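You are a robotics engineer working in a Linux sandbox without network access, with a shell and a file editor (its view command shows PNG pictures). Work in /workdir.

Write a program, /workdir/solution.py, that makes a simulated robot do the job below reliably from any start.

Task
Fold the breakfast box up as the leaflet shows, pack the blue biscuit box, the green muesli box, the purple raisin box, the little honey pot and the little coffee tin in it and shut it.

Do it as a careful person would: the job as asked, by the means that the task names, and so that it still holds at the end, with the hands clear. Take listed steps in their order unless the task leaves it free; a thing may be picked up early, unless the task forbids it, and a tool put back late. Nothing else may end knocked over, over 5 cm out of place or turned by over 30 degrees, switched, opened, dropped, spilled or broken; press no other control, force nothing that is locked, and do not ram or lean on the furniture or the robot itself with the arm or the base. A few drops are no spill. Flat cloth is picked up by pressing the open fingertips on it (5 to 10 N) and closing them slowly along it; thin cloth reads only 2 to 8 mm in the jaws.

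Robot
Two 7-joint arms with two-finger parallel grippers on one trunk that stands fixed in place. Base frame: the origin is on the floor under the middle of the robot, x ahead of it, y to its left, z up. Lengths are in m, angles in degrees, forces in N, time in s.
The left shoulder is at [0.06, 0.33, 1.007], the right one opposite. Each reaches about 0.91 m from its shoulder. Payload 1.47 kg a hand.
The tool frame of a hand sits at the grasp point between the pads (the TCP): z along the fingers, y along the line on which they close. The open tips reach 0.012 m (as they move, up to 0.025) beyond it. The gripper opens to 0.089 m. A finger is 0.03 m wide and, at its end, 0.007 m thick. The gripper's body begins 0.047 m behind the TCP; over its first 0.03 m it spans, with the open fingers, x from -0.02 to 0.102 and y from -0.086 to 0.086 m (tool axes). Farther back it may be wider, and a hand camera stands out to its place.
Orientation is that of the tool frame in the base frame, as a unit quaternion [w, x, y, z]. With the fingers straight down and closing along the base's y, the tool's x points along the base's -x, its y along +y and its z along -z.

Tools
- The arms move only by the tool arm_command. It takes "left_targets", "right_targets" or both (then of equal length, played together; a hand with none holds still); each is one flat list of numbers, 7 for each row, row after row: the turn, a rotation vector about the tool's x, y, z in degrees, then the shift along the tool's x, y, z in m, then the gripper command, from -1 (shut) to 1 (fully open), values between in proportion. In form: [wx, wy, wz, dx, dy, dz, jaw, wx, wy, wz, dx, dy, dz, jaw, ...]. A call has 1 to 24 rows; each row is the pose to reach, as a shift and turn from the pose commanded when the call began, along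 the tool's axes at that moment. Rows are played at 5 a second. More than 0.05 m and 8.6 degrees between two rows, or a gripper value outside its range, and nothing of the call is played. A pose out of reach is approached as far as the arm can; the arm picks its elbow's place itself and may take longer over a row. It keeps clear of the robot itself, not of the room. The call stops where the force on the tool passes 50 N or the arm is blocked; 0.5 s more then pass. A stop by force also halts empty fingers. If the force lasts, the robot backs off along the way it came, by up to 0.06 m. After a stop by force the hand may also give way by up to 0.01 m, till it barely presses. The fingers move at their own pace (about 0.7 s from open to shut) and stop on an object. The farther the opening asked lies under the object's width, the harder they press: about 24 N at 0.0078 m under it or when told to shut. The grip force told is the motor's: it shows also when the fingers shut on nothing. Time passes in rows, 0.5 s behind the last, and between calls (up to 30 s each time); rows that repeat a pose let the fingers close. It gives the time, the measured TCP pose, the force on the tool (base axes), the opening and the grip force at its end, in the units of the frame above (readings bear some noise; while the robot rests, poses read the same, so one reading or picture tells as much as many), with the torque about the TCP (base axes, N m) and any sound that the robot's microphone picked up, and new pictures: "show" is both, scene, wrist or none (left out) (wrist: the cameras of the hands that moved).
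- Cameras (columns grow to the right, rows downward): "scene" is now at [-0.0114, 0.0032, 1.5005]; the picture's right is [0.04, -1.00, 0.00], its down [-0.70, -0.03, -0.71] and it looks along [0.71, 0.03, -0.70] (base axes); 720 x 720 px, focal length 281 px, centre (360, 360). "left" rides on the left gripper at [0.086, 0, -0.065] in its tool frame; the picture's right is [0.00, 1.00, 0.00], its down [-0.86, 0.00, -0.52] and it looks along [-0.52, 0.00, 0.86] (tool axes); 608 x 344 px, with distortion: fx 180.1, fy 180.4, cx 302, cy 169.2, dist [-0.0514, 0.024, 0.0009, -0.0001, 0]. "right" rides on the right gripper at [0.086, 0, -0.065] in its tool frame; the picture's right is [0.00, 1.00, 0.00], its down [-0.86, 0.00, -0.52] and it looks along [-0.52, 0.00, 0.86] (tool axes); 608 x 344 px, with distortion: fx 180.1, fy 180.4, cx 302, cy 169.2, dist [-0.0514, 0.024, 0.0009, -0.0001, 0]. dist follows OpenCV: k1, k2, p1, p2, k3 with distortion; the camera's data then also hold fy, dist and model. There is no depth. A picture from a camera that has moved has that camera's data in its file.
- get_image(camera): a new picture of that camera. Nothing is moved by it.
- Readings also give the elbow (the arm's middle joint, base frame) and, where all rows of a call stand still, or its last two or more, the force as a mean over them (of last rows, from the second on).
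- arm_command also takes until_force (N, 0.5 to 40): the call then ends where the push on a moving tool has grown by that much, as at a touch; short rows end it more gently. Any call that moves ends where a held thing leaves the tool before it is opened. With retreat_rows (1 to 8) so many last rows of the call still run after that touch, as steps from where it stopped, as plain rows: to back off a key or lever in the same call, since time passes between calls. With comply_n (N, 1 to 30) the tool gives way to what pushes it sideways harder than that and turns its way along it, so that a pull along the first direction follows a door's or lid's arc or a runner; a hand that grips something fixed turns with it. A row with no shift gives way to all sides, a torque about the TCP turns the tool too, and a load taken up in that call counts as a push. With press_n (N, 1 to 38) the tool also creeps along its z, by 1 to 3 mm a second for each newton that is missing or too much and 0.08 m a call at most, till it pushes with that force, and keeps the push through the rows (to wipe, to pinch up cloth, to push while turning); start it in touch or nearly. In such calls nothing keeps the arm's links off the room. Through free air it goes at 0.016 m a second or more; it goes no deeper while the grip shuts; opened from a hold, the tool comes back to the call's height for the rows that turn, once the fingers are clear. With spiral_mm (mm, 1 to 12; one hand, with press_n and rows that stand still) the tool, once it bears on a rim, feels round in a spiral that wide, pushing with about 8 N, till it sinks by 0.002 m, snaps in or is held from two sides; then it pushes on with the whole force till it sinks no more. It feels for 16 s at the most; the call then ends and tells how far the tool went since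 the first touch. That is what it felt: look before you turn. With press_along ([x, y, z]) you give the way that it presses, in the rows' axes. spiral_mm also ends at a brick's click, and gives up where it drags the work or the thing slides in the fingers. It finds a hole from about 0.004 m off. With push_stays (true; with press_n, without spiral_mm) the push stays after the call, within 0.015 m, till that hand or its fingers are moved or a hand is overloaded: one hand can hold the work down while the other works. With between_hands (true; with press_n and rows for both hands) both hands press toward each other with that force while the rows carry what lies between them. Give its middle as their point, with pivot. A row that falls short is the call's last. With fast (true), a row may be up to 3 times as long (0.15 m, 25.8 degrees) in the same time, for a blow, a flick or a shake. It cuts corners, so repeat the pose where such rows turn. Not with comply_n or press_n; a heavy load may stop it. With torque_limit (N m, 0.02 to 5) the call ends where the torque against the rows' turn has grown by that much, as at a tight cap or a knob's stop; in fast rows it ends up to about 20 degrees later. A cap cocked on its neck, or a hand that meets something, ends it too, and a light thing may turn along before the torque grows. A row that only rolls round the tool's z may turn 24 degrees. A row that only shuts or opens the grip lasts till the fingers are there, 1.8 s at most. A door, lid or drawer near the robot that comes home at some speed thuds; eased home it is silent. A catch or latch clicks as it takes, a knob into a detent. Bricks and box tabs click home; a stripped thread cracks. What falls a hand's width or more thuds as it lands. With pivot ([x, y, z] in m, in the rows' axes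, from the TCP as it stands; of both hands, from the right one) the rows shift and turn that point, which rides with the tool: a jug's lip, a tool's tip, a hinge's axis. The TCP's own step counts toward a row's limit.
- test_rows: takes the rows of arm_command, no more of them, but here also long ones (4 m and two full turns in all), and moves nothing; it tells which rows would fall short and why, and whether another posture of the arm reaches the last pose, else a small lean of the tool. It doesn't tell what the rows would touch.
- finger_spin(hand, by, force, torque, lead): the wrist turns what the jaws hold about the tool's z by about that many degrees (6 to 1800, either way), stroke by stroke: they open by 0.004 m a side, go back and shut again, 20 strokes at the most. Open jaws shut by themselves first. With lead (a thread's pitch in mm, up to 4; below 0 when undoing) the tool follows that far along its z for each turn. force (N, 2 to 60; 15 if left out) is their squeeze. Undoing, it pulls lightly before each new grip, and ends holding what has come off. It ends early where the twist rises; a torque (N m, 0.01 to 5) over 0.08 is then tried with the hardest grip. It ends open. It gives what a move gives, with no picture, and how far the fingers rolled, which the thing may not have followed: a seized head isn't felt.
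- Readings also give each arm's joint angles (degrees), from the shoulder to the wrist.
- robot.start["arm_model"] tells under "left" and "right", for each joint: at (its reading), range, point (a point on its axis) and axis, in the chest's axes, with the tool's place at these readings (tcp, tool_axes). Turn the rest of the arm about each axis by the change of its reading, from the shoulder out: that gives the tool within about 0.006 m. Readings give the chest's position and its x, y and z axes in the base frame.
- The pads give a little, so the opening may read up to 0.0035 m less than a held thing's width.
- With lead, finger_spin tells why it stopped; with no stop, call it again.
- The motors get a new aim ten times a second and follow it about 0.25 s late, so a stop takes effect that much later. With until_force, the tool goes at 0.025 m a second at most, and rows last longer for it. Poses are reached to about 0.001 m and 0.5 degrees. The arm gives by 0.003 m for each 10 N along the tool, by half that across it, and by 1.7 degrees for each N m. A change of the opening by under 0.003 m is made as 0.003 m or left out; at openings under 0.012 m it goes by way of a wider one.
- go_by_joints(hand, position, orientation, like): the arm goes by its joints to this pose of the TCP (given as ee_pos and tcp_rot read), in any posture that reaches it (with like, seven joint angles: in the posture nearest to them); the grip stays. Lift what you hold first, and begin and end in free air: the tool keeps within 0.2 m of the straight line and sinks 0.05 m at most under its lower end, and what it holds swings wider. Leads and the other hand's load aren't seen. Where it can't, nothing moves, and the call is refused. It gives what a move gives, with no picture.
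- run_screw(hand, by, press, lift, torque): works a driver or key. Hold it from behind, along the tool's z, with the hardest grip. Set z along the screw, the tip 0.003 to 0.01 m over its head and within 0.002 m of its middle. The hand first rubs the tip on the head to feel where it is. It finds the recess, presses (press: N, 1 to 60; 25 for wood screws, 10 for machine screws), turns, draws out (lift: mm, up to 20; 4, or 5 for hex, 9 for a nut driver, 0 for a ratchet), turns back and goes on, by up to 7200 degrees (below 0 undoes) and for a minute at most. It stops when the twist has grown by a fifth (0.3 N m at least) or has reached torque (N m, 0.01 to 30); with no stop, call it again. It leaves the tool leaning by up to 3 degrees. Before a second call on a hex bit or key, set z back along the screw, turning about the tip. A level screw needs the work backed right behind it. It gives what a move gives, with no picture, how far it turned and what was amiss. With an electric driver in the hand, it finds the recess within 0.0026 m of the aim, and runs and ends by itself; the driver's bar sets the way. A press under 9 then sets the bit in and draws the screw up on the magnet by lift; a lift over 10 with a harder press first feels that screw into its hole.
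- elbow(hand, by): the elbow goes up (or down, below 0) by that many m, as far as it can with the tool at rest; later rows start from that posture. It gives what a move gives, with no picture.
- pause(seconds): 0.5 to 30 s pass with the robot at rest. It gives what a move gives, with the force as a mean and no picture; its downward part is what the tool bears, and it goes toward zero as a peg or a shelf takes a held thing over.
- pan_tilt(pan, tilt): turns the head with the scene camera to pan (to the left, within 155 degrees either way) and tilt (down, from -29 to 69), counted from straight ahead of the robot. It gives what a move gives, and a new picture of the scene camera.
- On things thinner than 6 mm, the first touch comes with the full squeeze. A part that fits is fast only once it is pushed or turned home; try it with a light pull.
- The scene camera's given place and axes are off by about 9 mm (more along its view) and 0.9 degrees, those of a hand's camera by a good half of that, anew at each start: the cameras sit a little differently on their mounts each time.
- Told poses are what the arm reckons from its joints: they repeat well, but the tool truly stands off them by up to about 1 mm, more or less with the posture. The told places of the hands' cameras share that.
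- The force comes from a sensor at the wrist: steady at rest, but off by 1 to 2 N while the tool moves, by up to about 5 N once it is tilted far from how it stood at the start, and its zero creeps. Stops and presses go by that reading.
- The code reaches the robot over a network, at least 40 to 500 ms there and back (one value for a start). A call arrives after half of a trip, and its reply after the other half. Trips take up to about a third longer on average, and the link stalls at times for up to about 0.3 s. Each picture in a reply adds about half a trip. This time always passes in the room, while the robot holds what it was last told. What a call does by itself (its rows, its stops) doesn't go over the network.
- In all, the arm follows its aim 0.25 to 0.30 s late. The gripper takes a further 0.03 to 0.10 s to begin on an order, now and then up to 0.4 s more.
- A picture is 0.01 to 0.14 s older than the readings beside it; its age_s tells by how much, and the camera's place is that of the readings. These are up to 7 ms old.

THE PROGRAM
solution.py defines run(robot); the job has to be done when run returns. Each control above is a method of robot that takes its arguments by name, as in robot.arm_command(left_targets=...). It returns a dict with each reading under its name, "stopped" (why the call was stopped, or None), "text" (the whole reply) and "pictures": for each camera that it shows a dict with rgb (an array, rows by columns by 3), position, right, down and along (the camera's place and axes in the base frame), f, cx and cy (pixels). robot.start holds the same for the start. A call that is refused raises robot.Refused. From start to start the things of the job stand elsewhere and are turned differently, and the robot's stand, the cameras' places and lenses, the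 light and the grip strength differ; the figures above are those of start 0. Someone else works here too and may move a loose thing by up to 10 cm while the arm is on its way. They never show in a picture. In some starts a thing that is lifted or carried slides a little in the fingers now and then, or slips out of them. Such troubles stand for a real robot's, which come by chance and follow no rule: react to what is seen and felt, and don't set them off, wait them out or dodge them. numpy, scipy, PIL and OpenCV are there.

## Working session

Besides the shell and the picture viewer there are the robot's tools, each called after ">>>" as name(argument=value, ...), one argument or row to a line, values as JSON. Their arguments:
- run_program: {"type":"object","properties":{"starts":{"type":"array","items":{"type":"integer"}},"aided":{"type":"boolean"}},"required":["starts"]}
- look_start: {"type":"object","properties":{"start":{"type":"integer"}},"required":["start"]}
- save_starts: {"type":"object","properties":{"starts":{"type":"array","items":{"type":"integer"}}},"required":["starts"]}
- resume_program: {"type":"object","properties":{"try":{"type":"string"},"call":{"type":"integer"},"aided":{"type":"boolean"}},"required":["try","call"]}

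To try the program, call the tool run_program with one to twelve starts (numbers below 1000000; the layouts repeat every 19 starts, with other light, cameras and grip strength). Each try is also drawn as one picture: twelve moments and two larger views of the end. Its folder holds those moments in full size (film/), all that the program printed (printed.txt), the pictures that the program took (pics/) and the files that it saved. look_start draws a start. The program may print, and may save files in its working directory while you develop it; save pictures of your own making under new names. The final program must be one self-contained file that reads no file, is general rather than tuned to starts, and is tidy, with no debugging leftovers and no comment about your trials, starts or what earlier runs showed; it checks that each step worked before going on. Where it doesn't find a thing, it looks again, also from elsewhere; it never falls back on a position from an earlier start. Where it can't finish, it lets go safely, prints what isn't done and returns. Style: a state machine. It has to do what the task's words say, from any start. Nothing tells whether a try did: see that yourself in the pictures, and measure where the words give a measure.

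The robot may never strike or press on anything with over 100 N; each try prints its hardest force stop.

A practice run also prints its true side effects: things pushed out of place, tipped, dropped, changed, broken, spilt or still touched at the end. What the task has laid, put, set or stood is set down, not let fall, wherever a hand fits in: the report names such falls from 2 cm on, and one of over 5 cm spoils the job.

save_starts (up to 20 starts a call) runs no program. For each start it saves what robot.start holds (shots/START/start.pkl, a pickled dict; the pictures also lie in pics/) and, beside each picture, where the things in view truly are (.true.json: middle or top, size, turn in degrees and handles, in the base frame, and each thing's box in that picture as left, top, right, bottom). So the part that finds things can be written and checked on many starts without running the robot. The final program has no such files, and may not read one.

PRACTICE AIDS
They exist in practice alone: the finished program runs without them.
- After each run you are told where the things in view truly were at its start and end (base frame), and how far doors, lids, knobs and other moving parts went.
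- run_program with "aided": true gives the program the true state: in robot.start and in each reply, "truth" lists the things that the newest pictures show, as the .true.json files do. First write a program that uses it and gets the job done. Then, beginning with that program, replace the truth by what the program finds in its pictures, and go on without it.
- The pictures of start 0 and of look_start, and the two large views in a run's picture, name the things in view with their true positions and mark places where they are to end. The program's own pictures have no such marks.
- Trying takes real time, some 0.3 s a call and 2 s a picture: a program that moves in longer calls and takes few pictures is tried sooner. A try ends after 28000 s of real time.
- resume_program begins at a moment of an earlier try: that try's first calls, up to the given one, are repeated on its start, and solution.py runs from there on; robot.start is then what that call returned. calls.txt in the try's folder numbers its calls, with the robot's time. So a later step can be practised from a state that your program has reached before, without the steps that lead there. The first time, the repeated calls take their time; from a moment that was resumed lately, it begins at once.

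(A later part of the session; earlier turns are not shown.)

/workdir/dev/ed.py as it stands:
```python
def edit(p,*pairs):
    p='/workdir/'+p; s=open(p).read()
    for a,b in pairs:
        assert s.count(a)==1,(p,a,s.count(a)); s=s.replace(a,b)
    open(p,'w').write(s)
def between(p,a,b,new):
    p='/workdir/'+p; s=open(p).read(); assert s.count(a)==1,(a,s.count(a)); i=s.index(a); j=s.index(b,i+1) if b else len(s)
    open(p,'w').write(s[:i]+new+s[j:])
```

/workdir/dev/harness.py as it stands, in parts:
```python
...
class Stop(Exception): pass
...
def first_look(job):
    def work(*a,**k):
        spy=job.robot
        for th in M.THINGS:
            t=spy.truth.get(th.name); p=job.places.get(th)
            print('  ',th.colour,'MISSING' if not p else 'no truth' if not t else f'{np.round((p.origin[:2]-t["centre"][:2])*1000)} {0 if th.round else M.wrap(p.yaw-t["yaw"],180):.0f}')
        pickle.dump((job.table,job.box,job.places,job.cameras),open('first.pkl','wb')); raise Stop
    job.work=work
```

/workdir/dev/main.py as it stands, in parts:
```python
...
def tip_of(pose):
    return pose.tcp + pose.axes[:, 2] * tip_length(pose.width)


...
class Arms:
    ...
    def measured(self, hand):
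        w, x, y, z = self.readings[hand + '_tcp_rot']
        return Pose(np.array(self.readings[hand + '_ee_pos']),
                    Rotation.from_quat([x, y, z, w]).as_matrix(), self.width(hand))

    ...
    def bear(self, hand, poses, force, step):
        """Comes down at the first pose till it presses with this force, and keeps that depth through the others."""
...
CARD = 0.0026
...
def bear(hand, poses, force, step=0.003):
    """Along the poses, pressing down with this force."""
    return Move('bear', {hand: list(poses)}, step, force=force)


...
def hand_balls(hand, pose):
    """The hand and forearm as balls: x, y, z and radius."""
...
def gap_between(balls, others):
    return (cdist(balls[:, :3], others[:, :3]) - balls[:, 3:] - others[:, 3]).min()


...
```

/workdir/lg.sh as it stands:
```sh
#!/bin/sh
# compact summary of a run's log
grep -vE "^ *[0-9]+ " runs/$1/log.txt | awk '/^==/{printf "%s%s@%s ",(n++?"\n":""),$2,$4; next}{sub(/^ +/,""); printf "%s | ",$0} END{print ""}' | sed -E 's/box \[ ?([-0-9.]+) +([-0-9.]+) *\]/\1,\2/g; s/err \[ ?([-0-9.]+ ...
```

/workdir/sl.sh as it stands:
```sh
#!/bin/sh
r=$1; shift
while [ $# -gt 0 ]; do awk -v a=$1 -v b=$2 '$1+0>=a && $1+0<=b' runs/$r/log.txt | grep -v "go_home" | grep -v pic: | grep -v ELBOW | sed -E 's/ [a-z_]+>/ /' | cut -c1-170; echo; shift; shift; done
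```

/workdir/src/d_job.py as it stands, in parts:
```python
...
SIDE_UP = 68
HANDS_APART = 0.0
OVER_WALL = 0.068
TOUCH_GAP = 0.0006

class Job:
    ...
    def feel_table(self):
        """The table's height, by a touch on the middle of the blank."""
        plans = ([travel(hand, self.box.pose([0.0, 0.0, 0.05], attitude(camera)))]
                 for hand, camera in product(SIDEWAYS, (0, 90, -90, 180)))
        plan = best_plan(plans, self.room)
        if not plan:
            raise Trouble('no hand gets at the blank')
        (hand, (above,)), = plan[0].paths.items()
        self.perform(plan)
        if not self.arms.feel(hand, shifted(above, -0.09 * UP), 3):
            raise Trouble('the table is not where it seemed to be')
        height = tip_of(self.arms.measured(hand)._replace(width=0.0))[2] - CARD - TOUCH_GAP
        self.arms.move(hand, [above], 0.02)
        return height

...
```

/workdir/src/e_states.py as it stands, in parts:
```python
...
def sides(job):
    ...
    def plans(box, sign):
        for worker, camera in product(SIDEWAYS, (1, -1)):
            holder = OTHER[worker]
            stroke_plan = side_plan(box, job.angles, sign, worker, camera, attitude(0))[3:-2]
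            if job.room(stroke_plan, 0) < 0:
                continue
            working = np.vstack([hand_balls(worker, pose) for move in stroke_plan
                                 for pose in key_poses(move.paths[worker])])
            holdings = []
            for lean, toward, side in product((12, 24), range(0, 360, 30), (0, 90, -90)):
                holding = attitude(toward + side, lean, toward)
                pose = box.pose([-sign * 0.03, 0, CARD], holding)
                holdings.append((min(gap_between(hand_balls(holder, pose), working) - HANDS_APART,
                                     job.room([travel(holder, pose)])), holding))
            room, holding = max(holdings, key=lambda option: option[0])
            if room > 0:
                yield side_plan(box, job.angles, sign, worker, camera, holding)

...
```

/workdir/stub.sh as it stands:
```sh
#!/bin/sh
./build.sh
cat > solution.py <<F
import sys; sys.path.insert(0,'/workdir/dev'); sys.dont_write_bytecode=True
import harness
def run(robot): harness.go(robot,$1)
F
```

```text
truly, at the start (base frame, m): breakfast box middle [0.554, 0.089, 0.741], turned -115.0 degrees; blue biscuit box middle [0.617, 0.302, 0.75], turned -68.0 degrees; breakfast box inside top [0.556, 0.088, 0.743], turned -115.0 degrees; green muesli box middle [0.687, -0.219, 0.75], turned -80.0 degrees; purple raisin box middle [0.782, 0.273, 0.749], turned 20.0 degrees; little honey pot middle [0.609, -0.217, 0.75], turned 60.0 degrees; little coffee tin middle [0.471, 0.416, 0.75], turned -53.0 degrees; breakfast box right side middle [0.501, -0.026, 0.741], turned to 0.0 degrees (shut 90.0, open 0.0); breakfast box right front ear middle [0.417, 0.012, 0.741], turned to -0.0 degrees (shut 90.0, open 0.0); breakfast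 box right back ear middle [0.584, -0.064, 0.741], turned to 0.0 degrees (shut 90.0, open 0.0); breakfast box front wall middle [0.471, 0.127, 0.741], turned to -0.0 degrees (shut 90.0, open 0.0); breakfast box right lid wing middle [0.671, -0.092, 0.741], turned to 0.0 degrees (shut 90.0, open 0.0); breakfast box wall top middle [0.445, 0.139, 0.741], turned to -0.0 degrees (shut 90.0, open 0.0); breakfast box back wall middle [0.637, 0.051, 0.741], turned to -0.0 degrees (shut 90.0, open 0.0); breakfast box inner wall middle [0.42, 0.151, 0.741], turned to -0.0 degrees (shut 90.0, open 0.0); breakfast box left front ear middle [0.523, 0.242, 0.741], turned to -0.0 degrees (shut 90.0, open 0.0)
truly, at the end (base frame, m): breakfast box middle [0.554, 0.089, 0.741], turned -115.0 degrees; blue biscuit box middle [0.617, 0.302, 0.75], turned -68.0 degrees; breakfast box inside top [0.556, 0.088, 0.743], turned -115.0 degrees; green muesli box middle [0.687, -0.219, 0.75], turned -80.0 degrees; purple raisin box middle [0.782, 0.273, 0.749], turned 20.0 degrees; little honey pot middle [0.609, -0.217, 0.75], turned 60.0 degrees; little coffee tin middle [0.471, 0.416, 0.75], turned -53.0 degrees; breakfast box left front ear middle [0.523, 0.242, 0.742], turned to -0.0 degrees (shut 90.0, open 0.0); breakfast box inner wall middle [0.42, 0.15, 0.741], turned to -0.0 degrees (shut 90.0, open 0.0); breakfast box wall top middle [0.445, 0.139, 0.742], turned to -0.0 degrees (shut 90.0, open 0.0); breakfast box front wall middle [0.471, 0.127, 0.741], turned to -0.0 degrees (shut 90.0, open 0.0); breakfast box left side middle [0.607, 0.204, 0.742], turned to 0.0 degrees (shut 90.0, open 0.0)
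truly, parts that move: breakfast box right side turns from 90 (shut) to 0 (open) degrees: 0 at the start, 0 to 0 on the way, 0 at the end; breakfast box right front ear turns from 90 (shut) to 0 (open) degrees: -0 at the start, -0 to -0 on the way, -0 at the end; breakfast box right back ear turns from 90 (shut) to 0 (open) degrees: 0 at the start, 0 to 0 on the way, 0 at the end; breakfast box front wall turns from 90 (shut) to 0 (open) degrees: -0 at the start, -0 to -0 on the way, -0 at the end; breakfast box right lid wing turns from 90 (shut) to 0 (open) degrees: 0 at the start, 0 to 0 on the way, 0 at the end; breakfast box wall top turns from 90 (shut) to 0 (open) degrees: -0 at the start, -0 to -0 on the way, -0 at the end; breakfast box back wall turns from 90 (shut) to 0 (open) degrees: -0 at the start, -0 to -0 on the way, 0 at the end; breakfast box inner wall turns from 90 (shut) to 0 (open) degrees: -0 at the start, -0 to -0 on the way, -0 at the end

start 42: the program ran to its end; ended at 68 s after 29 calls; force stops 0; side effects: none; picture: runs/036_start42/film.png
truly, at the start (base frame, m): breakfast box middle [0.588, -0.153, 0.741], turned -101.0 degrees; blue biscuit box middle [0.489, 0.08, 0.75], turned -44.0 degrees; breakfast box inside top [0.59, -0.153, 0.743], turned -101.0 degrees; green muesli box middle [0.471, -0.388, 0.75], turned -11.0 degrees; purple raisin box middle [0.575, 0.2, 0.749], turned -111.0 degrees; little honey pot middle [0.694, -0.378, 0.75], turned 11.0 degrees; little coffee tin middle [0.649, 0.052, 0.75], turned 71.0 degrees; breakfast box left front ear middle [0.521, -0.011, 0.741], turned to -0.0 degrees (shut 90.0, open 0.0); breakfast box right front ear middle [0.473, -0.26, 0.741],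 turned to -0.0 degrees (shut 90.0, open 0.0); breakfast box left side middle [0.612, -0.029, 0.741], turned to 0.0 degrees (shut 90.0, open 0.0); breakfast box inner wall middle [0.443, -0.125, 0.741], turned to -0.0 degrees (shut 90.0, open 0.0); breakfast box wall top middle [0.47, -0.13, 0.741], turned to -0.0 degrees (shut 90.0, open 0.0); breakfast box front wall middle [0.498, -0.136, 0.741], turned to -0.0 degrees (shut 90.0, open 0.0); breakfast box right side middle [0.564, -0.277, 0.741], turned to 0.0 degrees (shut 90.0, open 0.0); breakfast box left back ear middle [0.701, -0.046, 0.741], turned to 0.0 degrees (shut 90.0, open 0.0); breakfast box right back ear middle [0.654, -0.294, 0.741], turned to 0.0 degrees (shut 90.0, open 0.0)
truly, at the end (base frame, m): breakfast box middle [0.588, -0.153, 0.741], turned -101.0 degrees; blue biscuit box middle [0.489, 0.08, 0.75], turned -44.0 degrees; breakfast box inside top [0.59, -0.153, 0.743], turned -101.0 degrees; green muesli box middle [0.471, -0.388, 0.75], turned -11.0 degrees; purple raisin box middle [0.575, 0.2, 0.749], turned -111.0 degrees; little honey pot middle [0.694, -0.378, 0.75], turned 11.0 degrees; little coffee tin middle [0.649, 0.052, 0.75], turned 71.0 degrees; breakfast box right front ear middle [0.474, -0.26, 0.742], turned to -0.0 degrees (shut 90.0, open 0.0); breakfast box right side middle [0.565, -0.277, 0.742], turned to 0.0 degrees (shut 90.0, open 0.0); breakfast box inner wall middle [0.443, -0.125, 0.741], turned to -0.0 degrees (shut 90.0, open 0.0); breakfast box wall top middle [0.47, -0.13, 0.741], turned to -0.0 degrees (shut 90.0, open 0.0); breakfast box front wall middle [0.498, -0.135, 0.741], turned to -0.0 degrees (shut 90.0, open 0.0); breakfast box right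 back ear middle [0.654, -0.294, 0.742], turned to 0.0 degrees (shut 90.0, open 0.0)
truly, parts that move: breakfast box left front ear turns from 90 (shut) to 0 (open) degrees: -0 at the start, -0 to -0 on the way, -0 at the end; breakfast box right front ear turns from 90 (shut) to 0 (open) degrees: -0 at the start, -0 to -0 on the way, -0 at the end; breakfast box left side turns from 90 (shut) to 0 (open) degrees: 0 at the start, 0 to 0 on the way, 0 at the end; breakfast box inner wall turns from 90 (shut) to 0 (open) degrees: -0 at the start, -0 to -0 on the way, -0 at the end; breakfast box wall top turns from 90 (shut) to 0 (open) degrees: -0 at the start, -0 to -0 on the way, -0 at the end; breakfast box front wall turns from 90 (shut) to 0 (open) degrees: -0 at the start, -0 to -0 on the way, -0 at the end; breakfast box right side turns from 90 (shut) to 0 (open) degrees: 0 at the start, 0 to 0 on the way, 0 at the end; breakfast box left back ear turns from 90 (shut) to 0 (open) degrees: 0 at the start, 0 to 0 on the way, 0 at the end

start 43: the program ran to its end; ended at 60 s after 27 calls; force stops 0; side effects: none; picture: runs/036_start43/film.png
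truly, at the start (base frame, m): breakfast box middle [0.504, -0.097, 0.741], turned -108.0 degrees; blue biscuit box middle [0.515, 0.135, 0.75], turned 100.0 degrees; breakfast box inside top [0.506, -0.098, 0.743], turned -108.0 degrees; green muesli box middle [0.599, -0.341, 0.75], turned -179.0 degrees; purple raisin box middle [0.605, 0.107, 0.749], turned 17.0 degrees; little honey pot middle [0.508, -0.329, 0.75], turned 51.0 degrees; little coffee tin middle [0.773, 0.02, 0.75], turned 73.0 degrees; breakfast box left front ear middle [0.455, 0.052, 0.741], turned to -0.0 degrees (shut 90.0, open 0.0); breakfast box left side middle [0.543, 0.024, 0.741], turned to 0.0 degrees (shut 90.0, open 0.0); breakfast box wall top middle [0.39, -0.061, 0.741], turned to -0.0 degrees (shut 90.0, open 0.0); breakfast box front wall middle [0.417, -0.069, 0.741], turned to -0.0 degrees (shut 90.0, open 0.0); breakfast box inner wall middle [0.363, -0.052, 0.741], turned to -0.0 degrees (shut 90.0, open 0.0); breakfast box left back ear middle [0.63, -0.004, 0.741], turned to 0.0 degrees (shut 90.0, open 0.0); breakfast box right front ear middle [0.378, -0.19, 0.741], turned to -0.0 degrees (shut 90.0, open 0.0); breakfast box right side middle [0.466, -0.218, 0.741], turned to 0.0 degrees (shut 90.0, open 0.0); breakfast box back wall middle [0.592, -0.125, 0.741], turned to -0.0 degrees (shut 90.0, open 0.0)
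truly, at the end (base frame, m): breakfast box middle [0.505, -0.097, 0.741], turned -108.0 degrees; blue biscuit box middle [0.515, 0.135, 0.75], turned 100.0 degrees; breakfast box inside top [0.506, -0.098, 0.743], turned -108.0 degrees; green muesli box middle [0.599, -0.341, 0.75], turned -179.0 degrees; purple raisin box middle [0.605, 0.107, 0.749], turned 17.0 degrees; little honey pot middle [0.508, -0.329, 0.75], turned 51.0 degrees; little coffee tin middle [0.773, 0.02, 0.75], turned 73.0 degrees; breakfast box right front ear middle [0.378, -0.19, 0.742], turned to -0.0 degrees (shut 90.0, open 0.0); breakfast box right side middle [0.466, -0.218, 0.742], turned to 0.0 degrees (shut 90.0, open 0.0); breakfast box right back ear middle [0.553, -0.246, 0.742], turned to 0.0 degrees (shut 90.0, open 0.0); breakfast box front wall middle [0.417, -0.069, 0.741], turned to -0.0 degrees (shut 90.0, open 0.0); breakfast box wall top middle [0.39, -0.061, 0.741], turned to -0.0 degrees (shut 90.0, open 0.0); breakfast box inner wall middle [0.364, -0.052, 0.741], turned to -0.0 degrees (shut 90.0, open 0.0); breakfast box right lid wing middle [0.642, -0.263, 0.742], turned to 0.0 degrees (shut 90.0, open 0.0)
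truly, parts that move: breakfast box left front ear turns from 90 (shut) to 0 (open) degrees: -0 at the start, -0 to -0 on the way, -0 at the end; breakfast box left side turns from 90 (shut) to 0 (open) degrees: 0 at the start, 0 to 0 on the way, 0 at the end; breakfast box wall top turns from 90 (shut) to 0 (open) degrees: -0 at the start, -0 to -0 on the way, -0 at the end; breakfast box front wall turns from 90 (shut) to 0 (open) degrees: -0 at the start, -0 to -0 on the way, -0 at the end; breakfast box inner wall turns from 90 (shut) to 0 (open) degrees: -0 at the start, -0 to -0 on the way, -0 at the end; breakfast box left back ear turns from 90 (shut) to 0 (open) degrees: 0 at the start, 0 to 0 on the way, 0 at the end; breakfast box right front ear turns from 90 (shut) to 0 (open) degrees: -0 at the start, -0 to -0 on the way, -0 at the end; breakfast box right side turns from 90 (shut) to 0 (open) degrees: 0 at the start, 0 to 0 on the way, 0 at the end

start 44: the program ran to its end; ended at 63 s after 28 calls; force stops 0; side effects: none; picture: runs/036_start44/film.png
truly, at the start (base frame, m): breakfast box middle [0.58, -0.097, 0.741], turned -84.0 degrees; blue biscuit box middle [0.592, 0.131, 0.75], turned -69.0 degrees; breakfast box inside top [0.582, -0.097, 0.743], turned -84.0 degrees; green muesli box middle [0.593, -0.397, 0.75], turned 18.0 degrees; purple raisin box middle [0.689, 0.126, 0.749], turned -171.0 degrees; little honey pot middle [0.67, -0.388, 0.75], turned 150.0 degrees; little coffee tin middle [0.788, 0.119, 0.75], turned 87.0 degrees; breakfast box right front ear middle [0.502, -0.233, 0.741], turned to -0.0 degrees (shut 90.0, open 0.0); breakfast box right side middle [0.594, -0.223, 0.741], turned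 to 0.0 degrees (shut 90.0, open 0.0); breakfast box wall top middle [0.46, -0.111, 0.741], turned to -0.0 degrees (shut 90.0, open 0.0); breakfast box front wall middle [0.489, -0.108, 0.741], turned to -0.0 degrees (shut 90.0, open 0.0); breakfast box inner wall middle [0.433, -0.114, 0.741], turned to -0.0 degrees (shut 90.0, open 0.0); breakfast box right back ear middle [0.685, -0.213, 0.741], turned to 0.0 degrees (shut 90.0, open 0.0); breakfast box back wall middle [0.671, -0.087, 0.741], turned to -0.0 degrees (shut 90.0, open 0.0); breakfast box left front ear middle [0.474, 0.018, 0.741], turned to -0.0 degrees (shut 90.0, open 0.0); breakfast box right lid wing middle [0.773, -0.192, 0.741], turned to 0.0 degrees (shut 90.0, open 0.0)
truly, at the end (base frame, m): breakfast box middle [0.58, -0.098, 0.741], turned -84.0 degrees; blue biscuit box middle [0.592, 0.131, 0.75], turned -69.0 degrees; breakfast box inside top [0.582, -0.097, 0.743], turned -84.0 degrees; green muesli box middle [0.593, -0.397, 0.75], turned 18.0 degrees; purple raisin box middle [0.689, 0.126, 0.749], turned -171.0 degrees; little honey pot middle [0.67, -0.388, 0.75], turned 150.0 degrees; little coffee tin middle [0.788, 0.119, 0.75], turned 87.0 degrees; breakfast box right front ear middle [0.502, -0.234, 0.742], turned to -0.0 degrees (shut 90.0, open 0.0); breakfast box inner wall middle [0.433, -0.114, 0.741], turned to -0.0 degrees (shut 90.0, open 0.0); breakfast box wall top middle [0.461, -0.111, 0.742], turned to -0.0 degrees (shut 90.0, open 0.0); breakfast box right side middle [0.594, -0.223, 0.742], turned to 0.0 degrees (shut 90.0, open 0.0); breakfast box front wall middle [0.489, -0.108, 0.741], turned to -0.0 degrees (shut 90.0, open 0.0)
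truly, parts that move: breakfast box right front ear turns from 90 (shut) to 0 (open) degrees: -0 at the start, -0 to -0 on the way, -0 at the end; breakfast box right side turns from 90 (shut) to 0 (open) degrees: 0 at the start, 0 to 0 on the way, 0 at the end; breakfast box wall top turns from 90 (shut) to 0 (open) degrees: -0 at the start, -0 to -0 on the way, -0 at the end; breakfast box front wall turns from 90 (shut) to 0 (open) degrees: -0 at the start, -0 to -0 on the way, -0 at the end; breakfast box inner wall turns from 90 (shut) to 0 (open) degrees: -0 at the start, -0 to -0 on the way, -0 at the end; breakfast box right back ear turns from 90 (shut) to 0 (open) degrees: 0 at the start, 0 to 0 on the way, 0 at the end; breakfast box back wall turns from 90 (shut) to 0 (open) degrees: -0 at the start, -0 to -0 on the way, 0 at the end; breakfast box left front ear turns from 90 (shut) to 0 (open) degrees: -0 at the start, -0 to -0 on the way, -0 at the end

start 45: the program ran to its end; ended at 58 s after 27 calls; force stops 0; side effects: none; picture: runs/036_start45/film.png
truly, at the start (base frame, m): breakfast box middle [0.59, 0.08, 0.741], turned -86.0 degrees; blue biscuit box middle [0.678, 0.437, 0.75], turned 5.0 degrees; breakfast box inside top [0.592, 0.08, 0.743], turned -86.0 degrees; green muesli box middle [0.602, -0.195, 0.75], turned 162.0 degrees; purple raisin box middle [0.699, 0.347, 0.749], turned -15.0 degrees; little honey pot middle [0.511, -0.354, 0.75], turned 139.0 degrees; little coffee tin middle [0.463, 0.362, 0.75], turned 91.0 degrees; breakfast box right front ear middle [0.507, -0.053, 0.741], turned to -0.0 degrees (shut 90.0, open 0.0); breakfast box right side middle [0.6, -0.046, 0.741], turned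 to 0.0 degrees (shut 90.0, open 0.0); breakfast box inner wall middle [0.443, 0.069, 0.741], turned to -0.0 degrees (shut 90.0, open 0.0); breakfast box wall top middle [0.47, 0.071, 0.741], turned to -0.0 degrees (shut 90.0, open 0.0); breakfast box front wall middle [0.499, 0.073, 0.741], turned to -0.0 degrees (shut 90.0, open 0.0); breakfast box right back ear middle [0.691, -0.039, 0.741], turned to 0.0 degrees (shut 90.0, open 0.0); breakfast box back wall middle [0.682, 0.087, 0.741], turned to -0.0 degrees (shut 90.0, open 0.0); breakfast box left front ear middle [0.488, 0.199, 0.741], turned to -0.0 degrees (shut 90.0, open 0.0); box leaflet middle [0.801, -0.265, 0.873], turned -85.0 degrees
truly, at the end (base frame, m): breakfast box middle [0.59, 0.08, 0.741], turned -86.0 degrees; blue biscuit box middle [0.678, 0.437, 0.75], turned 5.0 degrees; breakfast box inside top [0.592, 0.08, 0.743], turned -86.0 degrees; green muesli box middle [0.602, -0.195, 0.75], turned 162.0 degrees; purple raisin box middle [0.699, 0.347, 0.749], turned -15.0 degrees; little honey pot middle [0.511, -0.354, 0.75], turned 139.0 degrees; little coffee tin middle [0.463, 0.362, 0.75], turned 91.0 degrees; breakfast box left front ear middle [0.489, 0.199, 0.742], turned to -0.0 degrees (shut 90.0, open 0.0); breakfast box left side middle [0.581, 0.206, 0.742], turned to 0.0 degrees (shut 90.0, open 0.0); breakfast box inner wall middle [0.443, 0.069, 0.741], turned to -0.0 degrees (shut 90.0, open 0.0)
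truly, parts that move: breakfast box right front ear turns from 90 (shut) to 0 (open) degrees: -0 at the start, -0 to -0 on the way, -0 at the end; breakfast box right side turns from 90 (shut) to 0 (open) degrees: 0 at the start, 0 to 0 on the way, 0 at the end; breakfast box inner wall turns from 90 (shut) to 0 (open) degrees: -0 at the start, -0 to -0 on the way, -0 at the end; breakfast box wall top turns from 90 (shut) to 0 (open) degrees: -0 at the start, -0 to -0 on the way, -0 at the end; breakfast box front wall turns from 90 (shut) to 0 (open) degrees: -0 at the start, -0 to -0 on the way, -0 at the end; breakfast box right back ear turns from 90 (shut) to 0 (open) degrees: 0 at the start, 0 to 0 on the way, 0 at the end; breakfast box back wall turns from 90 (shut) to 0 (open) degrees: -0 at the start, -0 to -0 on the way, 0 at the end; breakfast box left front ear turns from 90 (shut) to 0 (open) degrees: -0 at the start, -0 to -0 on the way, -0 at the end

start 46: the program ran to its end; ended at 57 s after 29 calls; force stops 0; side effects: none; picture: runs/036_start46/film.png
truly, at the start (base frame, m): breakfast box middle [0.571, -0.028, 0.741], turned -63.0 degrees; blue biscuit box middle [0.518, 0.386, 0.75], turned -123.0 degrees; breakfast box inside top [0.572, -0.027, 0.743], turned -63.0 degrees; green muesli box middle [0.585, -0.259, 0.75], turned 7.0 degrees; purple raisin box middle [0.668, 0.274, 0.749], turned 178.0 degrees; little honey pot middle [0.595, -0.393, 0.75], turned 48.0 degrees; little coffee tin middle [0.471, 0.196, 0.75], turned -46.0 degrees; breakfast box inner wall middle [0.439, -0.095, 0.741], turned to -0.0 degrees (shut 90.0, open 0.0); breakfast box wall top middle [0.464, -0.082, 0.741], turned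 to -0.0 degrees (shut 90.0, open 0.0); breakfast box front wall middle [0.489, -0.069, 0.741], turned to -0.0 degrees (shut 90.0, open 0.0); breakfast box right front ear middle [0.545, -0.182, 0.741], turned to -0.0 degrees (shut 90.0, open 0.0); breakfast box left front ear middle [0.431, 0.043, 0.741], turned to -0.0 degrees (shut 90.0, open 0.0); breakfast box right side middle [0.628, -0.141, 0.741], turned to 0.0 degrees (shut 90.0, open 0.0); breakfast box left side middle [0.513, 0.085, 0.741], turned to 0.0 degrees (shut 90.0, open 0.0); breakfast box left back ear middle [0.595, 0.126, 0.741], turned to 0.0 degrees (shut 90.0, open 0.0); breakfast box back wall middle [0.653, 0.014, 0.741], turned to -0.0 degrees (shut 90.0, open 0.0)
truly, at the end (base frame, m): breakfast box middle [0.571, -0.028, 0.741], turned -63.0 degrees; blue biscuit box middle [0.518, 0.386, 0.75], turned -123.0 degrees; breakfast box inside top [0.572, -0.027, 0.743], turned -63.0 degrees; green muesli box middle [0.585, -0.259, 0.75], turned 7.0 degrees; purple raisin box middle [0.668, 0.274, 0.749], turned 178.0 degrees; little honey pot middle [0.595, -0.393, 0.75], turned 48.0 degrees; little coffee tin middle [0.471, 0.196, 0.75], turned -46.0 degrees; breakfast box right front ear middle [0.546, -0.183, 0.742], turned to -0.0 degrees (shut 90.0, open 0.0); breakfast box inner wall middle [0.439, -0.095, 0.741], turned to -0.0 degrees (shut 90.0, open 0.0); breakfast box wall top middle [0.464, -0.082, 0.742], turned to -0.0 degrees (shut 90.0, open 0.0)
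truly, parts that move: breakfast box inner wall turns from 90 (shut) to 0 (open) degrees: -0 at the start, -0 to -0 on the way, -0 at the end; breakfast box wall top turns from 90 (shut) to 0 (open) degrees: -0 at the start, -0 to -0 on the way, -0 at the end; breakfast box front wall turns from 90 (shut) to 0 (open) degrees: -0 at the start, -0 to -0 on the way, -0 at the end; breakfast box right front ear turns from 90 (shut) to 0 (open) degrees: -0 at the start, -0 to -0 on the way, -0 at the end; breakfast box left front ear turns from 90 (shut) to 0 (open) degrees: -0 at the start, -0 to -0 on the way, -0 at the end; breakfast box right side turns from 90 (shut) to 0 (open) degrees: 0 at the start, 0 to 0 on the way, 0 at the end; breakfast box left side turns from 90 (shut) to 0 (open) degrees: 0 at the start, 0 to 0 on the way, 0 at the end; breakfast box left back ear turns from 90 (shut) to 0 (open) degrees: 0 at the start, 0 to 0 on the way, 0 at the end

start 48: the program ran to its end; ended at 60 s after 29 calls; force stops 0; side effects: none; picture: runs/036_start48/film.png
truly, at the start (base frame, m): breakfast box middle [0.601, -0.032, 0.741], turned -82.0 degrees; blue biscuit box middle [0.603, 0.197, 0.75], turned 65.0 degrees; breakfast box inside top [0.602, -0.031, 0.743], turned -82.0 degrees; green muesli box middle [0.589, -0.287, 0.75], turned 80.0 degrees; purple raisin box middle [0.811, 0.197, 0.749], turned -107.0 degrees; little honey pot middle [0.716, -0.296, 0.75], turned -3.0 degrees; little coffee tin middle [0.605, 0.285, 0.75], turned -61.0 degrees; breakfast box right front ear middle [0.526, -0.169, 0.741], turned to -0.0 degrees (shut 90.0, open 0.0); breakfast box inner wall middle [0.454, -0.051, 0.741], turned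 to -0.0 degrees (shut 90.0, open 0.0); breakfast box wall top middle [0.482, -0.048, 0.741], turned to -0.0 degrees (shut 90.0, open 0.0); breakfast box front wall middle [0.51, -0.044, 0.741], turned to -0.0 degrees (shut 90.0, open 0.0); breakfast box left front ear middle [0.492, 0.082, 0.741], turned to -0.0 degrees (shut 90.0, open 0.0); breakfast box right side middle [0.618, -0.157, 0.741], turned to 0.0 degrees (shut 90.0, open 0.0); breakfast box left side middle [0.584, 0.094, 0.741], turned to 0.0 degrees (shut 90.0, open 0.0); breakfast box left back ear middle [0.675, 0.106, 0.741], turned to 0.0 degrees (shut 90.0, open 0.0); breakfast box right back ear middle [0.708, -0.145, 0.741], turned to 0.0 degrees (shut 90.0, open 0.0)
truly, at the end (base frame, m): breakfast box middle [0.601, -0.032, 0.741], turned -82.0 degrees; blue biscuit box middle [0.603, 0.197, 0.75], turned 65.0 degrees; breakfast box inside top [0.603, -0.032, 0.743], turned -82.0 degrees; green muesli box middle [0.589, -0.287, 0.75], turned 80.0 degrees; purple raisin box middle [0.811, 0.197, 0.749], turned -107.0 degrees; little honey pot middle [0.716, -0.296, 0.75], turned -3.0 degrees; little coffee tin middle [0.605, 0.285, 0.75], turned -61.0 degrees; breakfast box right front ear middle [0.526, -0.169, 0.742], turned to 0.0 degrees (shut 90.0, open 0.0)
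truly, parts that move: breakfast box right front ear turns from 90 (shut) to 0 (open) degrees: -0 at the start, -0 to -0 on the way, 0 at the end; breakfast box inner wall turns from 90 (shut) to 0 (open) degrees: -0 at the start, -0 to -0 on the way, -0 at the end; breakfast box wall top turns from 90 (shut) to 0 (open) degrees: -0 at the start, -0 to -0 on the way, -0 at the end; breakfast box front wall turns from 90 (shut) to 0 (open) degrees: -0 at the start, -0 to -0 on the way, 0 at the end; breakfast box left front ear turns from 90 (shut) to 0 (open) degrees: -0 at the start, -0 to -0 on the way, 0 at the end; breakfast box right side turns from 90 (shut) to 0 (open) degrees: 0 at the start, 0 to 0 on the way, 0 at the end; breakfast box left side turns from 90 (shut) to 0 (open) degrees: 0 at the start, 0 to 0 on the way, 0 at the end; breakfast box left back ear turns from 90 (shut) to 0 (open) degrees: 0 at the start, 0 to 0 on the way, 0 at the end

start 49: the program ran to its end; ended at 59 s after 27 calls; force stops 0; side effects: none; picture: runs/036_start49/film.png
truly, at the start (base frame, m): breakfast box middle [0.586, 0.031, 0.741], turned -98.0 degrees; blue biscuit box middle [0.504, 0.311, 0.75], turned 95.0 degrees; breakfast box inside top [0.588, 0.031, 0.743], turned -98.0 degrees; green muesli box middle [0.773, -0.315, 0.75], turned 84.0 degrees; purple raisin box middle [0.711, 0.213, 0.749], turned 43.0 degrees; little honey pot middle [0.785, -0.402, 0.75], turned -39.0 degrees; little coffee tin middle [0.635, 0.349, 0.75], turned -98.0 degrees; breakfast box right front ear middle [0.477, -0.081, 0.741], turned to -0.0 degrees (shut 90.0, open 0.0); breakfast box right side middle [0.569, -0.094, 0.741], turned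 to 0.0 degrees (shut 90.0, open 0.0); breakfast box wall top middle [0.467, 0.048, 0.741], turned to -0.0 degrees (shut 90.0, open 0.0); breakfast box front wall middle [0.495, 0.044, 0.741], turned to -0.0 degrees (shut 90.0, open 0.0); breakfast box inner wall middle [0.44, 0.052, 0.741], turned to -0.0 degrees (shut 90.0, open 0.0); breakfast box left front ear middle [0.512, 0.169, 0.741], turned to -0.0 degrees (shut 90.0, open 0.0); breakfast box right back ear middle [0.659, -0.107, 0.741], turned to 0.0 degrees (shut 90.0, open 0.0); breakfast box left side middle [0.604, 0.157, 0.741], turned to 0.0 degrees (shut 90.0, open 0.0); breakfast box back wall middle [0.677, 0.018, 0.741], turned to -0.0 degrees (shut 90.0, open 0.0)
truly, at the end (base frame, m): breakfast box middle [0.587, 0.031, 0.741], turned -98.0 degrees; blue biscuit box middle [0.504, 0.311, 0.75], turned 95.0 degrees; breakfast box inside top [0.589, 0.031, 0.743], turned -98.0 degrees; green muesli box middle [0.773, -0.315, 0.75], turned 84.0 degrees; purple raisin box middle [0.711, 0.213, 0.749], turned 43.0 degrees; little honey pot middle [0.785, -0.402, 0.75], turned -39.0 degrees; little coffee tin middle [0.635, 0.349, 0.75], turned -98.0 degrees; breakfast box left front ear middle [0.513, 0.169, 0.742], turned to -0.0 degrees (shut 90.0, open 0.0); breakfast box right front ear middle [0.478, -0.082, 0.742], turned to -0.0 degrees (shut 90.0, open 0.0)
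truly, parts that move: breakfast box right front ear turns from 90 (shut) to 0 (open) degrees: -0 at the start, -0 to -0 on the way, -0 at the end; breakfast box right side turns from 90 (shut) to 0 (open) degrees: 0 at the start, 0 to 0 on the way, 0 at the end; breakfast box wall top turns from 90 (shut) to 0 (open) degrees: -0 at the start, -0 to -0 on the way, -0 at the end; breakfast box front wall turns from 90 (shut) to 0 (open) degrees: -0 at the start, -0 to -0 on the way, -0 at the end; breakfast box inner wall turns from 90 (shut) to 0 (open) degrees: -0 at the start, -0 to -0 on the way, -0 at the end; breakfast box left front ear turns from 90 (shut) to 0 (open) degrees: -0 at the start, -0 to -0 on the way, -0 at the end; breakfast box right back ear turns from 90 (shut) to 0 (open) degrees: 0 at the start, 0 to 0 on the way, 0 at the end; breakfast box left side turns from 90 (shut) to 0 (open) degrees: 0 at the start, 0 to 0 on the way, 0 at the end

start 50: the program ran to its end; ended at 61 s after 27 calls; force stops 0; side effects: none; picture: runs/036_start50/film.png
truly, at the start (base frame, m): breakfast box middle [0.563, -0.067, 0.741], turned -105.0 degrees; blue biscuit box middle [0.465, 0.262, 0.75], turned -152.0 degrees; breakfast box inside top [0.564, -0.068, 0.743], turned -105.0 degrees; green muesli box middle [0.786, -0.328, 0.75], turned -38.0 degrees; purple raisin box middle [0.497, 0.175, 0.749], turned -71.0 degrees; little honey pot middle [0.627, -0.491, 0.75], turned -101.0 degrees; little coffee tin middle [0.606, 0.177, 0.75], turned 144.0 degrees; breakfast box right back ear middle [0.617, -0.213, 0.741], turned to 0.0 degrees (shut 90.0, open 0.0); breakfast box right side middle [0.529, -0.189, 0.741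], turned to 0.0 degrees (shut 90.0, open 0.0); breakfast box left front ear middle [0.507, 0.079, 0.741], turned to -0.0 degrees (shut 90.0, open 0.0); breakfast box right lid wing middle [0.707, -0.227, 0.741], turned to 0.0 degrees (shut 90.0, open 0.0); breakfast box inner wall middle [0.42, -0.028, 0.741], turned to -0.0 degrees (shut 90.0, open 0.0); breakfast box wall top middle [0.447, -0.035, 0.741], turned to -0.0 degrees (shut 90.0, open 0.0); breakfast box right front ear middle [0.44, -0.164, 0.741], turned to -0.0 degrees (shut 90.0, open 0.0); breakfast box left side middle [0.596, 0.055, 0.741], turned to 0.0 degrees (shut 90.0, open 0.0); breakfast box front wall middle [0.474, -0.043, 0.741], turned to -0.0 degrees (shut 90.0, open 0.0)
truly, at the end (base frame, m): breakfast box middle [0.563, -0.067, 0.741], turned -105.0 degrees; blue biscuit box middle [0.465, 0.262, 0.75], turned -152.0 degrees; breakfast box inside top [0.564, -0.068, 0.743], turned -105.0 degrees; green muesli box middle [0.786, -0.328, 0.75], turned -38.0 degrees; purple raisin box middle [0.497, 0.175, 0.749], turned -71.0 degrees; little honey pot middle [0.627, -0.491, 0.75], turned -101.0 degrees; little coffee tin middle [0.606, 0.177, 0.75], turned 144.0 degrees; breakfast box right front ear middle [0.44, -0.165, 0.742], turned to -0.0 degrees (shut 90.0, open 0.0); breakfast box right side middle [0.529, -0.189, 0.742], turned to 0.0 degrees (shut 90.0, open 0.0); breakfast box right back ear middle [0.617, -0.213, 0.742], turned to 0.0 degrees (shut 90.0, open 0.0)
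truly, parts that move: breakfast box right back ear turns from 90 (shut) to 0 (open) degrees: 0 at the start, 0 to 0 on the way, 0 at the end; breakfast box right side turns from 90 (shut) to 0 (open) degrees: 0 at the start, 0 to 0 on the way, 0 at the end; breakfast box left front ear turns from 90 (shut) to 0 (open) degrees: -0 at the start, -0 to -0 on the way, 0 at the end; breakfast box right lid wing turns from 90 (shut) to 0 (open) degrees: 0 at the start, 0 to 0 on the way, 0 at the end; breakfast box inner wall turns from 90 (shut) to 0 (open) degrees: -0 at the start, -0 to -0 on the way, -0 at the end; breakfast box wall top turns from 90 (shut) to 0 (open) degrees: -0 at the start, -0 to -0 on the way, -0 at the end; breakfast box right front ear turns from 90 (shut) to 0 (open) degrees: -0 at the start, -0 to -0 on the way, -0 at the end; breakfast box left side turns from 90 (shut) to 0 (open) degrees: 0 at the start, 0 to 0 on the way, 0 at the end
```

```bash
cd /workdir; for d in runs/036_*; do echo -n "$(basename $d) "; ./lg.sh $(basename $d) | tr '\n' ' ' | sed -E 's/ +/ /g; s/\. / /g; s/\.\]/]/g' | cut -c1-330; echo; done
```

```text
036_start38 table 0.7399 | Traceback (most recent call last): | File "/workdir/dev/harness.py", line 44, in go | try: M.run(spy) | ~~~~~^^^^^ | File "/workdir/dev/main.py", line 1774, in run | state = state(job) | File "/workdir/dev/harness.py", line 22, in g | snaps[spy.n]=pickle.dumps((name,{k:v for k,v in job.__dict__.items() if k not in

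036_start39 table 0.7403 | Traceback (most recent call last): | File "/workdir/dev/harness.py", line 44, in go | try: M.run(spy) | ~~~~~^^^^^ | File "/workdir/dev/main.py", line 1774, in run | state = state(job) | File "/workdir/dev/harness.py", line 22, in g | snaps[spy.n]=pickle.dumps((name,{k:v for k,v in job.__dict__.items() if k not in

036_start40 table 0.7399 | Traceback (most recent call last): | File "/workdir/dev/harness.py", line 44, in go | try: M.run(spy) | ~~~~~^^^^^ | File "/workdir/dev/main.py", line 1774, in run | state = state(job) | File "/workdir/dev/harness.py", line 22, in g | snaps[spy.n]=pickle.dumps((name,{k:v for k,v in job.__dict__.items() if k not in

036_start41 table 0.7404 | Traceback (most recent call last): | File "/workdir/dev/harness.py", line 44, in go | try: M.run(spy) | ~~~~~^^^^^ | File "/workdir/dev/main.py", line 1774, in run | state = state(job) | File "/workdir/dev/harness.py", line 22, in g | snaps[spy.n]=pickle.dumps((name,{k:v for k,v in job.__dict__.items() if k not in

036_start42 table 0.7417 | Traceback (most recent call last): | File "/workdir/dev/harness.py", line 44, in go | try: M.run(spy) | ~~~~~^^^^^ | File "/workdir/dev/main.py", line 1774, in run | state = state(job) | File "/workdir/dev/harness.py", line 22, in g | snaps[spy.n]=pickle.dumps((name,{k:v for k,v in job.__dict__.items() if k not in

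036_start43 table 0.7399 | Traceback (most recent call last): | File "/workdir/dev/harness.py", line 44, in go | try: M.run(spy) | ~~~~~^^^^^ | File "/workdir/dev/main.py", line 1774, in run | state = state(job) | File "/workdir/dev/harness.py", line 22, in g | snaps[spy.n]=pickle.dumps((name,{k:v for k,v in job.__dict__.items() if k not in

036_start44 table 0.7398 | Traceback (most recent call last): | File "/workdir/dev/harness.py", line 44, in go | try: M.run(spy) | ~~~~~^^^^^ | File "/workdir/dev/main.py", line 1774, in run | state = state(job) | File "/workdir/dev/harness.py", line 22, in g | snaps[spy.n]=pickle.dumps((name,{k:v for k,v in job.__dict__.items() if k not in

036_start45 table 0.7395 | Traceback (most recent call last): | File "/workdir/dev/harness.py", line 44, in go | try: M.run(spy) | ~~~~~^^^^^ | File "/workdir/dev/main.py", line 1774, in run | state = state(job) | File "/workdir/dev/harness.py", line 22, in g | snaps[spy.n]=pickle.dumps((name,{k:v for k,v in job.__dict__.items() if k not in

036_start46 table 0.7398 | Traceback (most recent call last): | File "/workdir/dev/harness.py", line 44, in go | try: M.run(spy) | ~~~~~^^^^^ | File "/workdir/dev/main.py", line 1774, in run | state = state(job) | File "/workdir/dev/harness.py", line 22, in g | snaps[spy.n]=pickle.dumps((name,{k:v for k,v in job.__dict__.items() if k not in

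036_start48 table 0.7403 | Traceback (most recent call last): | File "/workdir/dev/harness.py", line 44, in go | try: M.run(spy) | ~~~~~^^^^^ | File "/workdir/dev/main.py", line 1774, in run | state = state(job) | File "/workdir/dev/harness.py", line 22, in g | snaps[spy.n]=pickle.dumps((name,{k:v for k,v in job.__dict__.items() if k not in

036_start49 table 0.7401 | Traceback (most recent call last): | File "/workdir/dev/harness.py", line 44, in go | try: M.run(spy) | ~~~~~^^^^^ | File "/workdir/dev/main.py", line 1774, in run | state = state(job) | File "/workdir/dev/harness.py", line 22, in g | snaps[spy.n]=pickle.dumps((name,{k:v for k,v in job.__dict__.items() if k not in

036_start50 table 0.7399 | Traceback (most recent call last): | File "/workdir/dev/harness.py", line 44, in go | try: M.run(spy) | ~~~~~^^^^^ | File "/workdir/dev/main.py", line 1774, in run | state = state(job) | File "/workdir/dev/harness.py", line 22, in g | snaps[spy.n]=pickle.dumps((name,{k:v for k,v in job.__dict__.items() if k not in
```

```bash
cd /workdir; tail -8 runs/036_start38/log.txt | cut -c1-250; ls runs/036_start38; grep -h "" runs/036_start42/log.txt | head -14 | cut -c1-200
```

```text
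  File "/workdir/dev/main.py", line 1774, in run
    state = state(job)
  File "/workdir/dev/harness.py", line 22, in g
    snaps[spy.n]=pickle.dumps((name,{k:v for k,v in job.__dict__.items() if k not in('robot','arms')},a,spy.truth)); pickle.dump(snaps,open('snaps.pkl','wb'))
                 ~~~~~~~~~~~~^^^^^^^^^^^^^^^^^^^^^^^^^^^^^^^^^^^^^^^^^^^^^^^^^^^^^^^^^^^^^^^^^^^^^^^^^^^^^^^^^^^^^^
AttributeError: Can't get local object 'first_look.<locals>.work'

end t=58 real=94 cpu=3
calls.txt
film
film.png
log.txt
pics
printed.txt
solution.py
view_003_scene.pkl
view_004_scene.pkl
view_005_scene.pkl
view_012_left.pkl
view_014_left.pkl
view_016_left.pkl
view_020_right.pkl
view_022_right.pkl
view_025_right.pkl
view_027_scene.pkl
  1 survey>take_posture l(300,420,220) F(0,0,0) w89 box(588,-153,1;-101,0)
  2 survey>take_posture r(300,-420,220) F(0,0,0) w89
  3 survey pic:scene
  4 survey pic:scene
  5 find_box>head_views pic:scene
  6 feel_table>travel r(-1,0,50) F(0,0,0) w0 box(4,-38,1;-1,0)
  7 feel_table>feel r(0,1,5) F(0,0,1) w0  ## stopped in row 13 (right hand): touch
  8 survey>feel_table r(0,-1,50) F(0,0,0) w0
   table 0.7417
  9 go_home>travel r(317,-275,218) F(0,0,0) w89 box(4,-38,-1;-1,0)
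 10 go_home>travel r(318,-273,219) F(0,0,0) w89
 11 view_of_box>travel l(-107,-59,211) F(0,0,0) w89
 12 survey>view_of_box pic:left
 13 view_of_box>travel l(-22,2,131) F(0,0,0) w89
```

```bash
cd /workdir; grep -h "feel_table>feel" runs/036_*/log.txt runs/035_*/log.txt | cut -c1-110; ./sl.sh 035_start32 28 40; grep -n "perform\|work" runs/035_start19/log.txt | head -0; ./sl.sh 035_start26 30 42
```

```text
  7 feel_table>feel r(0,0,3) F(0,0,0) w0  ## stopped in row 14 (right hand): touch
  7 feel_table>feel l(0,1,4) F(0,0,1) w0  ## stopped in row 14 (left hand): touch
  7 feel_table>feel l(0,1,3) F(0,0,0) w0  ## stopped in row 14 (left hand): touch
  7 feel_table>feel l(0,0,4) F(0,0,1) w0  ## stopped in row 14 (left hand): touch
  7 feel_table>feel r(0,1,5) F(0,0,1) w0  ## stopped in row 13 (right hand): touch
  7 feel_table>feel l(0,0,3) F(0,0,0) w0  ## stopped in row 14 (left hand): touch
  8 feel_table>feel l(1,0,3) F(0,0,1) w0  ## stopped in row 14 (left hand): touch
  7 feel_table>feel l(0,0,3) F(0,0,1) w0  ## stopped in row 14 (left hand): touch
  7 feel_table>feel l(0,0,3) F(0,0,1) w0  ## stopped in row 14 (left hand): touch
  8 feel_table>feel l(0,0,4) F(0,0,0) w0  ## stopped in row 14 (left hand): touch
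  7 feel_table>feel l(0,0,3) F(0,0,1) w0  ## stopped in row 14 (left hand): touch
  7 feel_table>feel l(0,0,3) F(0,0,0) w0  ## stopped in row 14 (left hand): touch
  7 feel_table>feel r(0,0,4) F(0,0,1) w0  ## stopped in row 14 (right hand): touch
  7 feel_table>feel l(0,0,3) F(0,0,0) w0  ## stopped in row 14 (left hand): touch
  7 feel_table>feel r(0,0,3) F(0,0,0) w0  ## stopped in row 14 (right hand): touch
  7 feel_table>feel r(0,0,3) F(0,0,1) w0  ## stopped in row 14 (right hand): touch
 35 feel_table>feel r(0,0,3) F(-1,0,0) w0 box(-10,11,2;1,0)  ## stopped in row 14 (right hand): touch
 32 travel r(49,-33,72) F(0,-1,-1) w89 box(50,-33,1;1,0)
 33 feel r(49,-34,7) F(0,0,-1) w89
 34 bring_box r(21,-15,2) F(3,-2,8) w90 box(26,-22,1;-0,0)
 35 bring_box r(1,-1,2) F(3,-2,7) w90 box(9,-14,1;-0,0)
 36 bring_box r(-1,0,7) F(0,-1,-1) w89 box(7,-12,2;-0,0)
 37 bring_box r(-1,1,72) F(0,0,0) w89
 38 travel r(-46,41,209) F(0,-1,0) w89
 39 travel r(-45,40,210) F(0,0,0) w89

 32 travel l(-30,0,79) F(0,0,0) w0
 33 feel l(-29,0,14) F(0,0,0) w0
 34 work l(-31,-1,8) F(0,-1,16) w0
 35 travel r(177,2,70) F(0,0,0) w89
 36 feel r(178,2,6) F(0,0,0) w89
 37 work r(168,-1,1) F(6,-1,0) w89 box(-1,0,0;0,0) rS=2
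 38 work r(118,1,37) F(3,0,2) w89 rS=87
 39 work r(89,1,28) F(3,-2,3) w89 rS=135
 40 pause l(-32,0,8) F(-2,-1,16) w0 r(89,1,28) F(3,-1,3) w89 rbE=-2 rfE=-2
 41 work r(152,0,79) F(0,0,0) w89 rS=80
 42 work l(-30,0,13) F(0,0,0) w0
```

```bash
cd /workdir; python3 - <<'E'
import sys; sys.path.insert(0,'dev')
from ed import *
edit('dev/harness.py',("    def work(*a,**k):\n        spy=job.robot","    def work(job,*a,**k):\n        spy=job.robot"),("    job.work=work\n","    type(job).work=work\n"))
edit('src/d_job.py',("        height = tip_of(self.arms.measured(hand)._replace(width=0.0))[2] - CARD - TOUCH_GAP\n","        self.arms.bear(hand, [self.arms.aim[hand]], 8, 0.004)\n        height = tip_of(self.arms.measured(hand)._replace(width=0.0))[2] - CARD + PAD_GIVE\n"),("TOUCH_GAP = 0.0006","PAD_GIVE = 0.0003"),("HANDS_APART = 0.0\n",""))
edit('src/e_states.py',("gap_between(hand_balls(holder, pose), working) - HANDS_APART,","gap_between(hand_balls(holder, pose), working),"))
E
./stub.sh "patch=harness.first_look"
```

```text
(no output)
```

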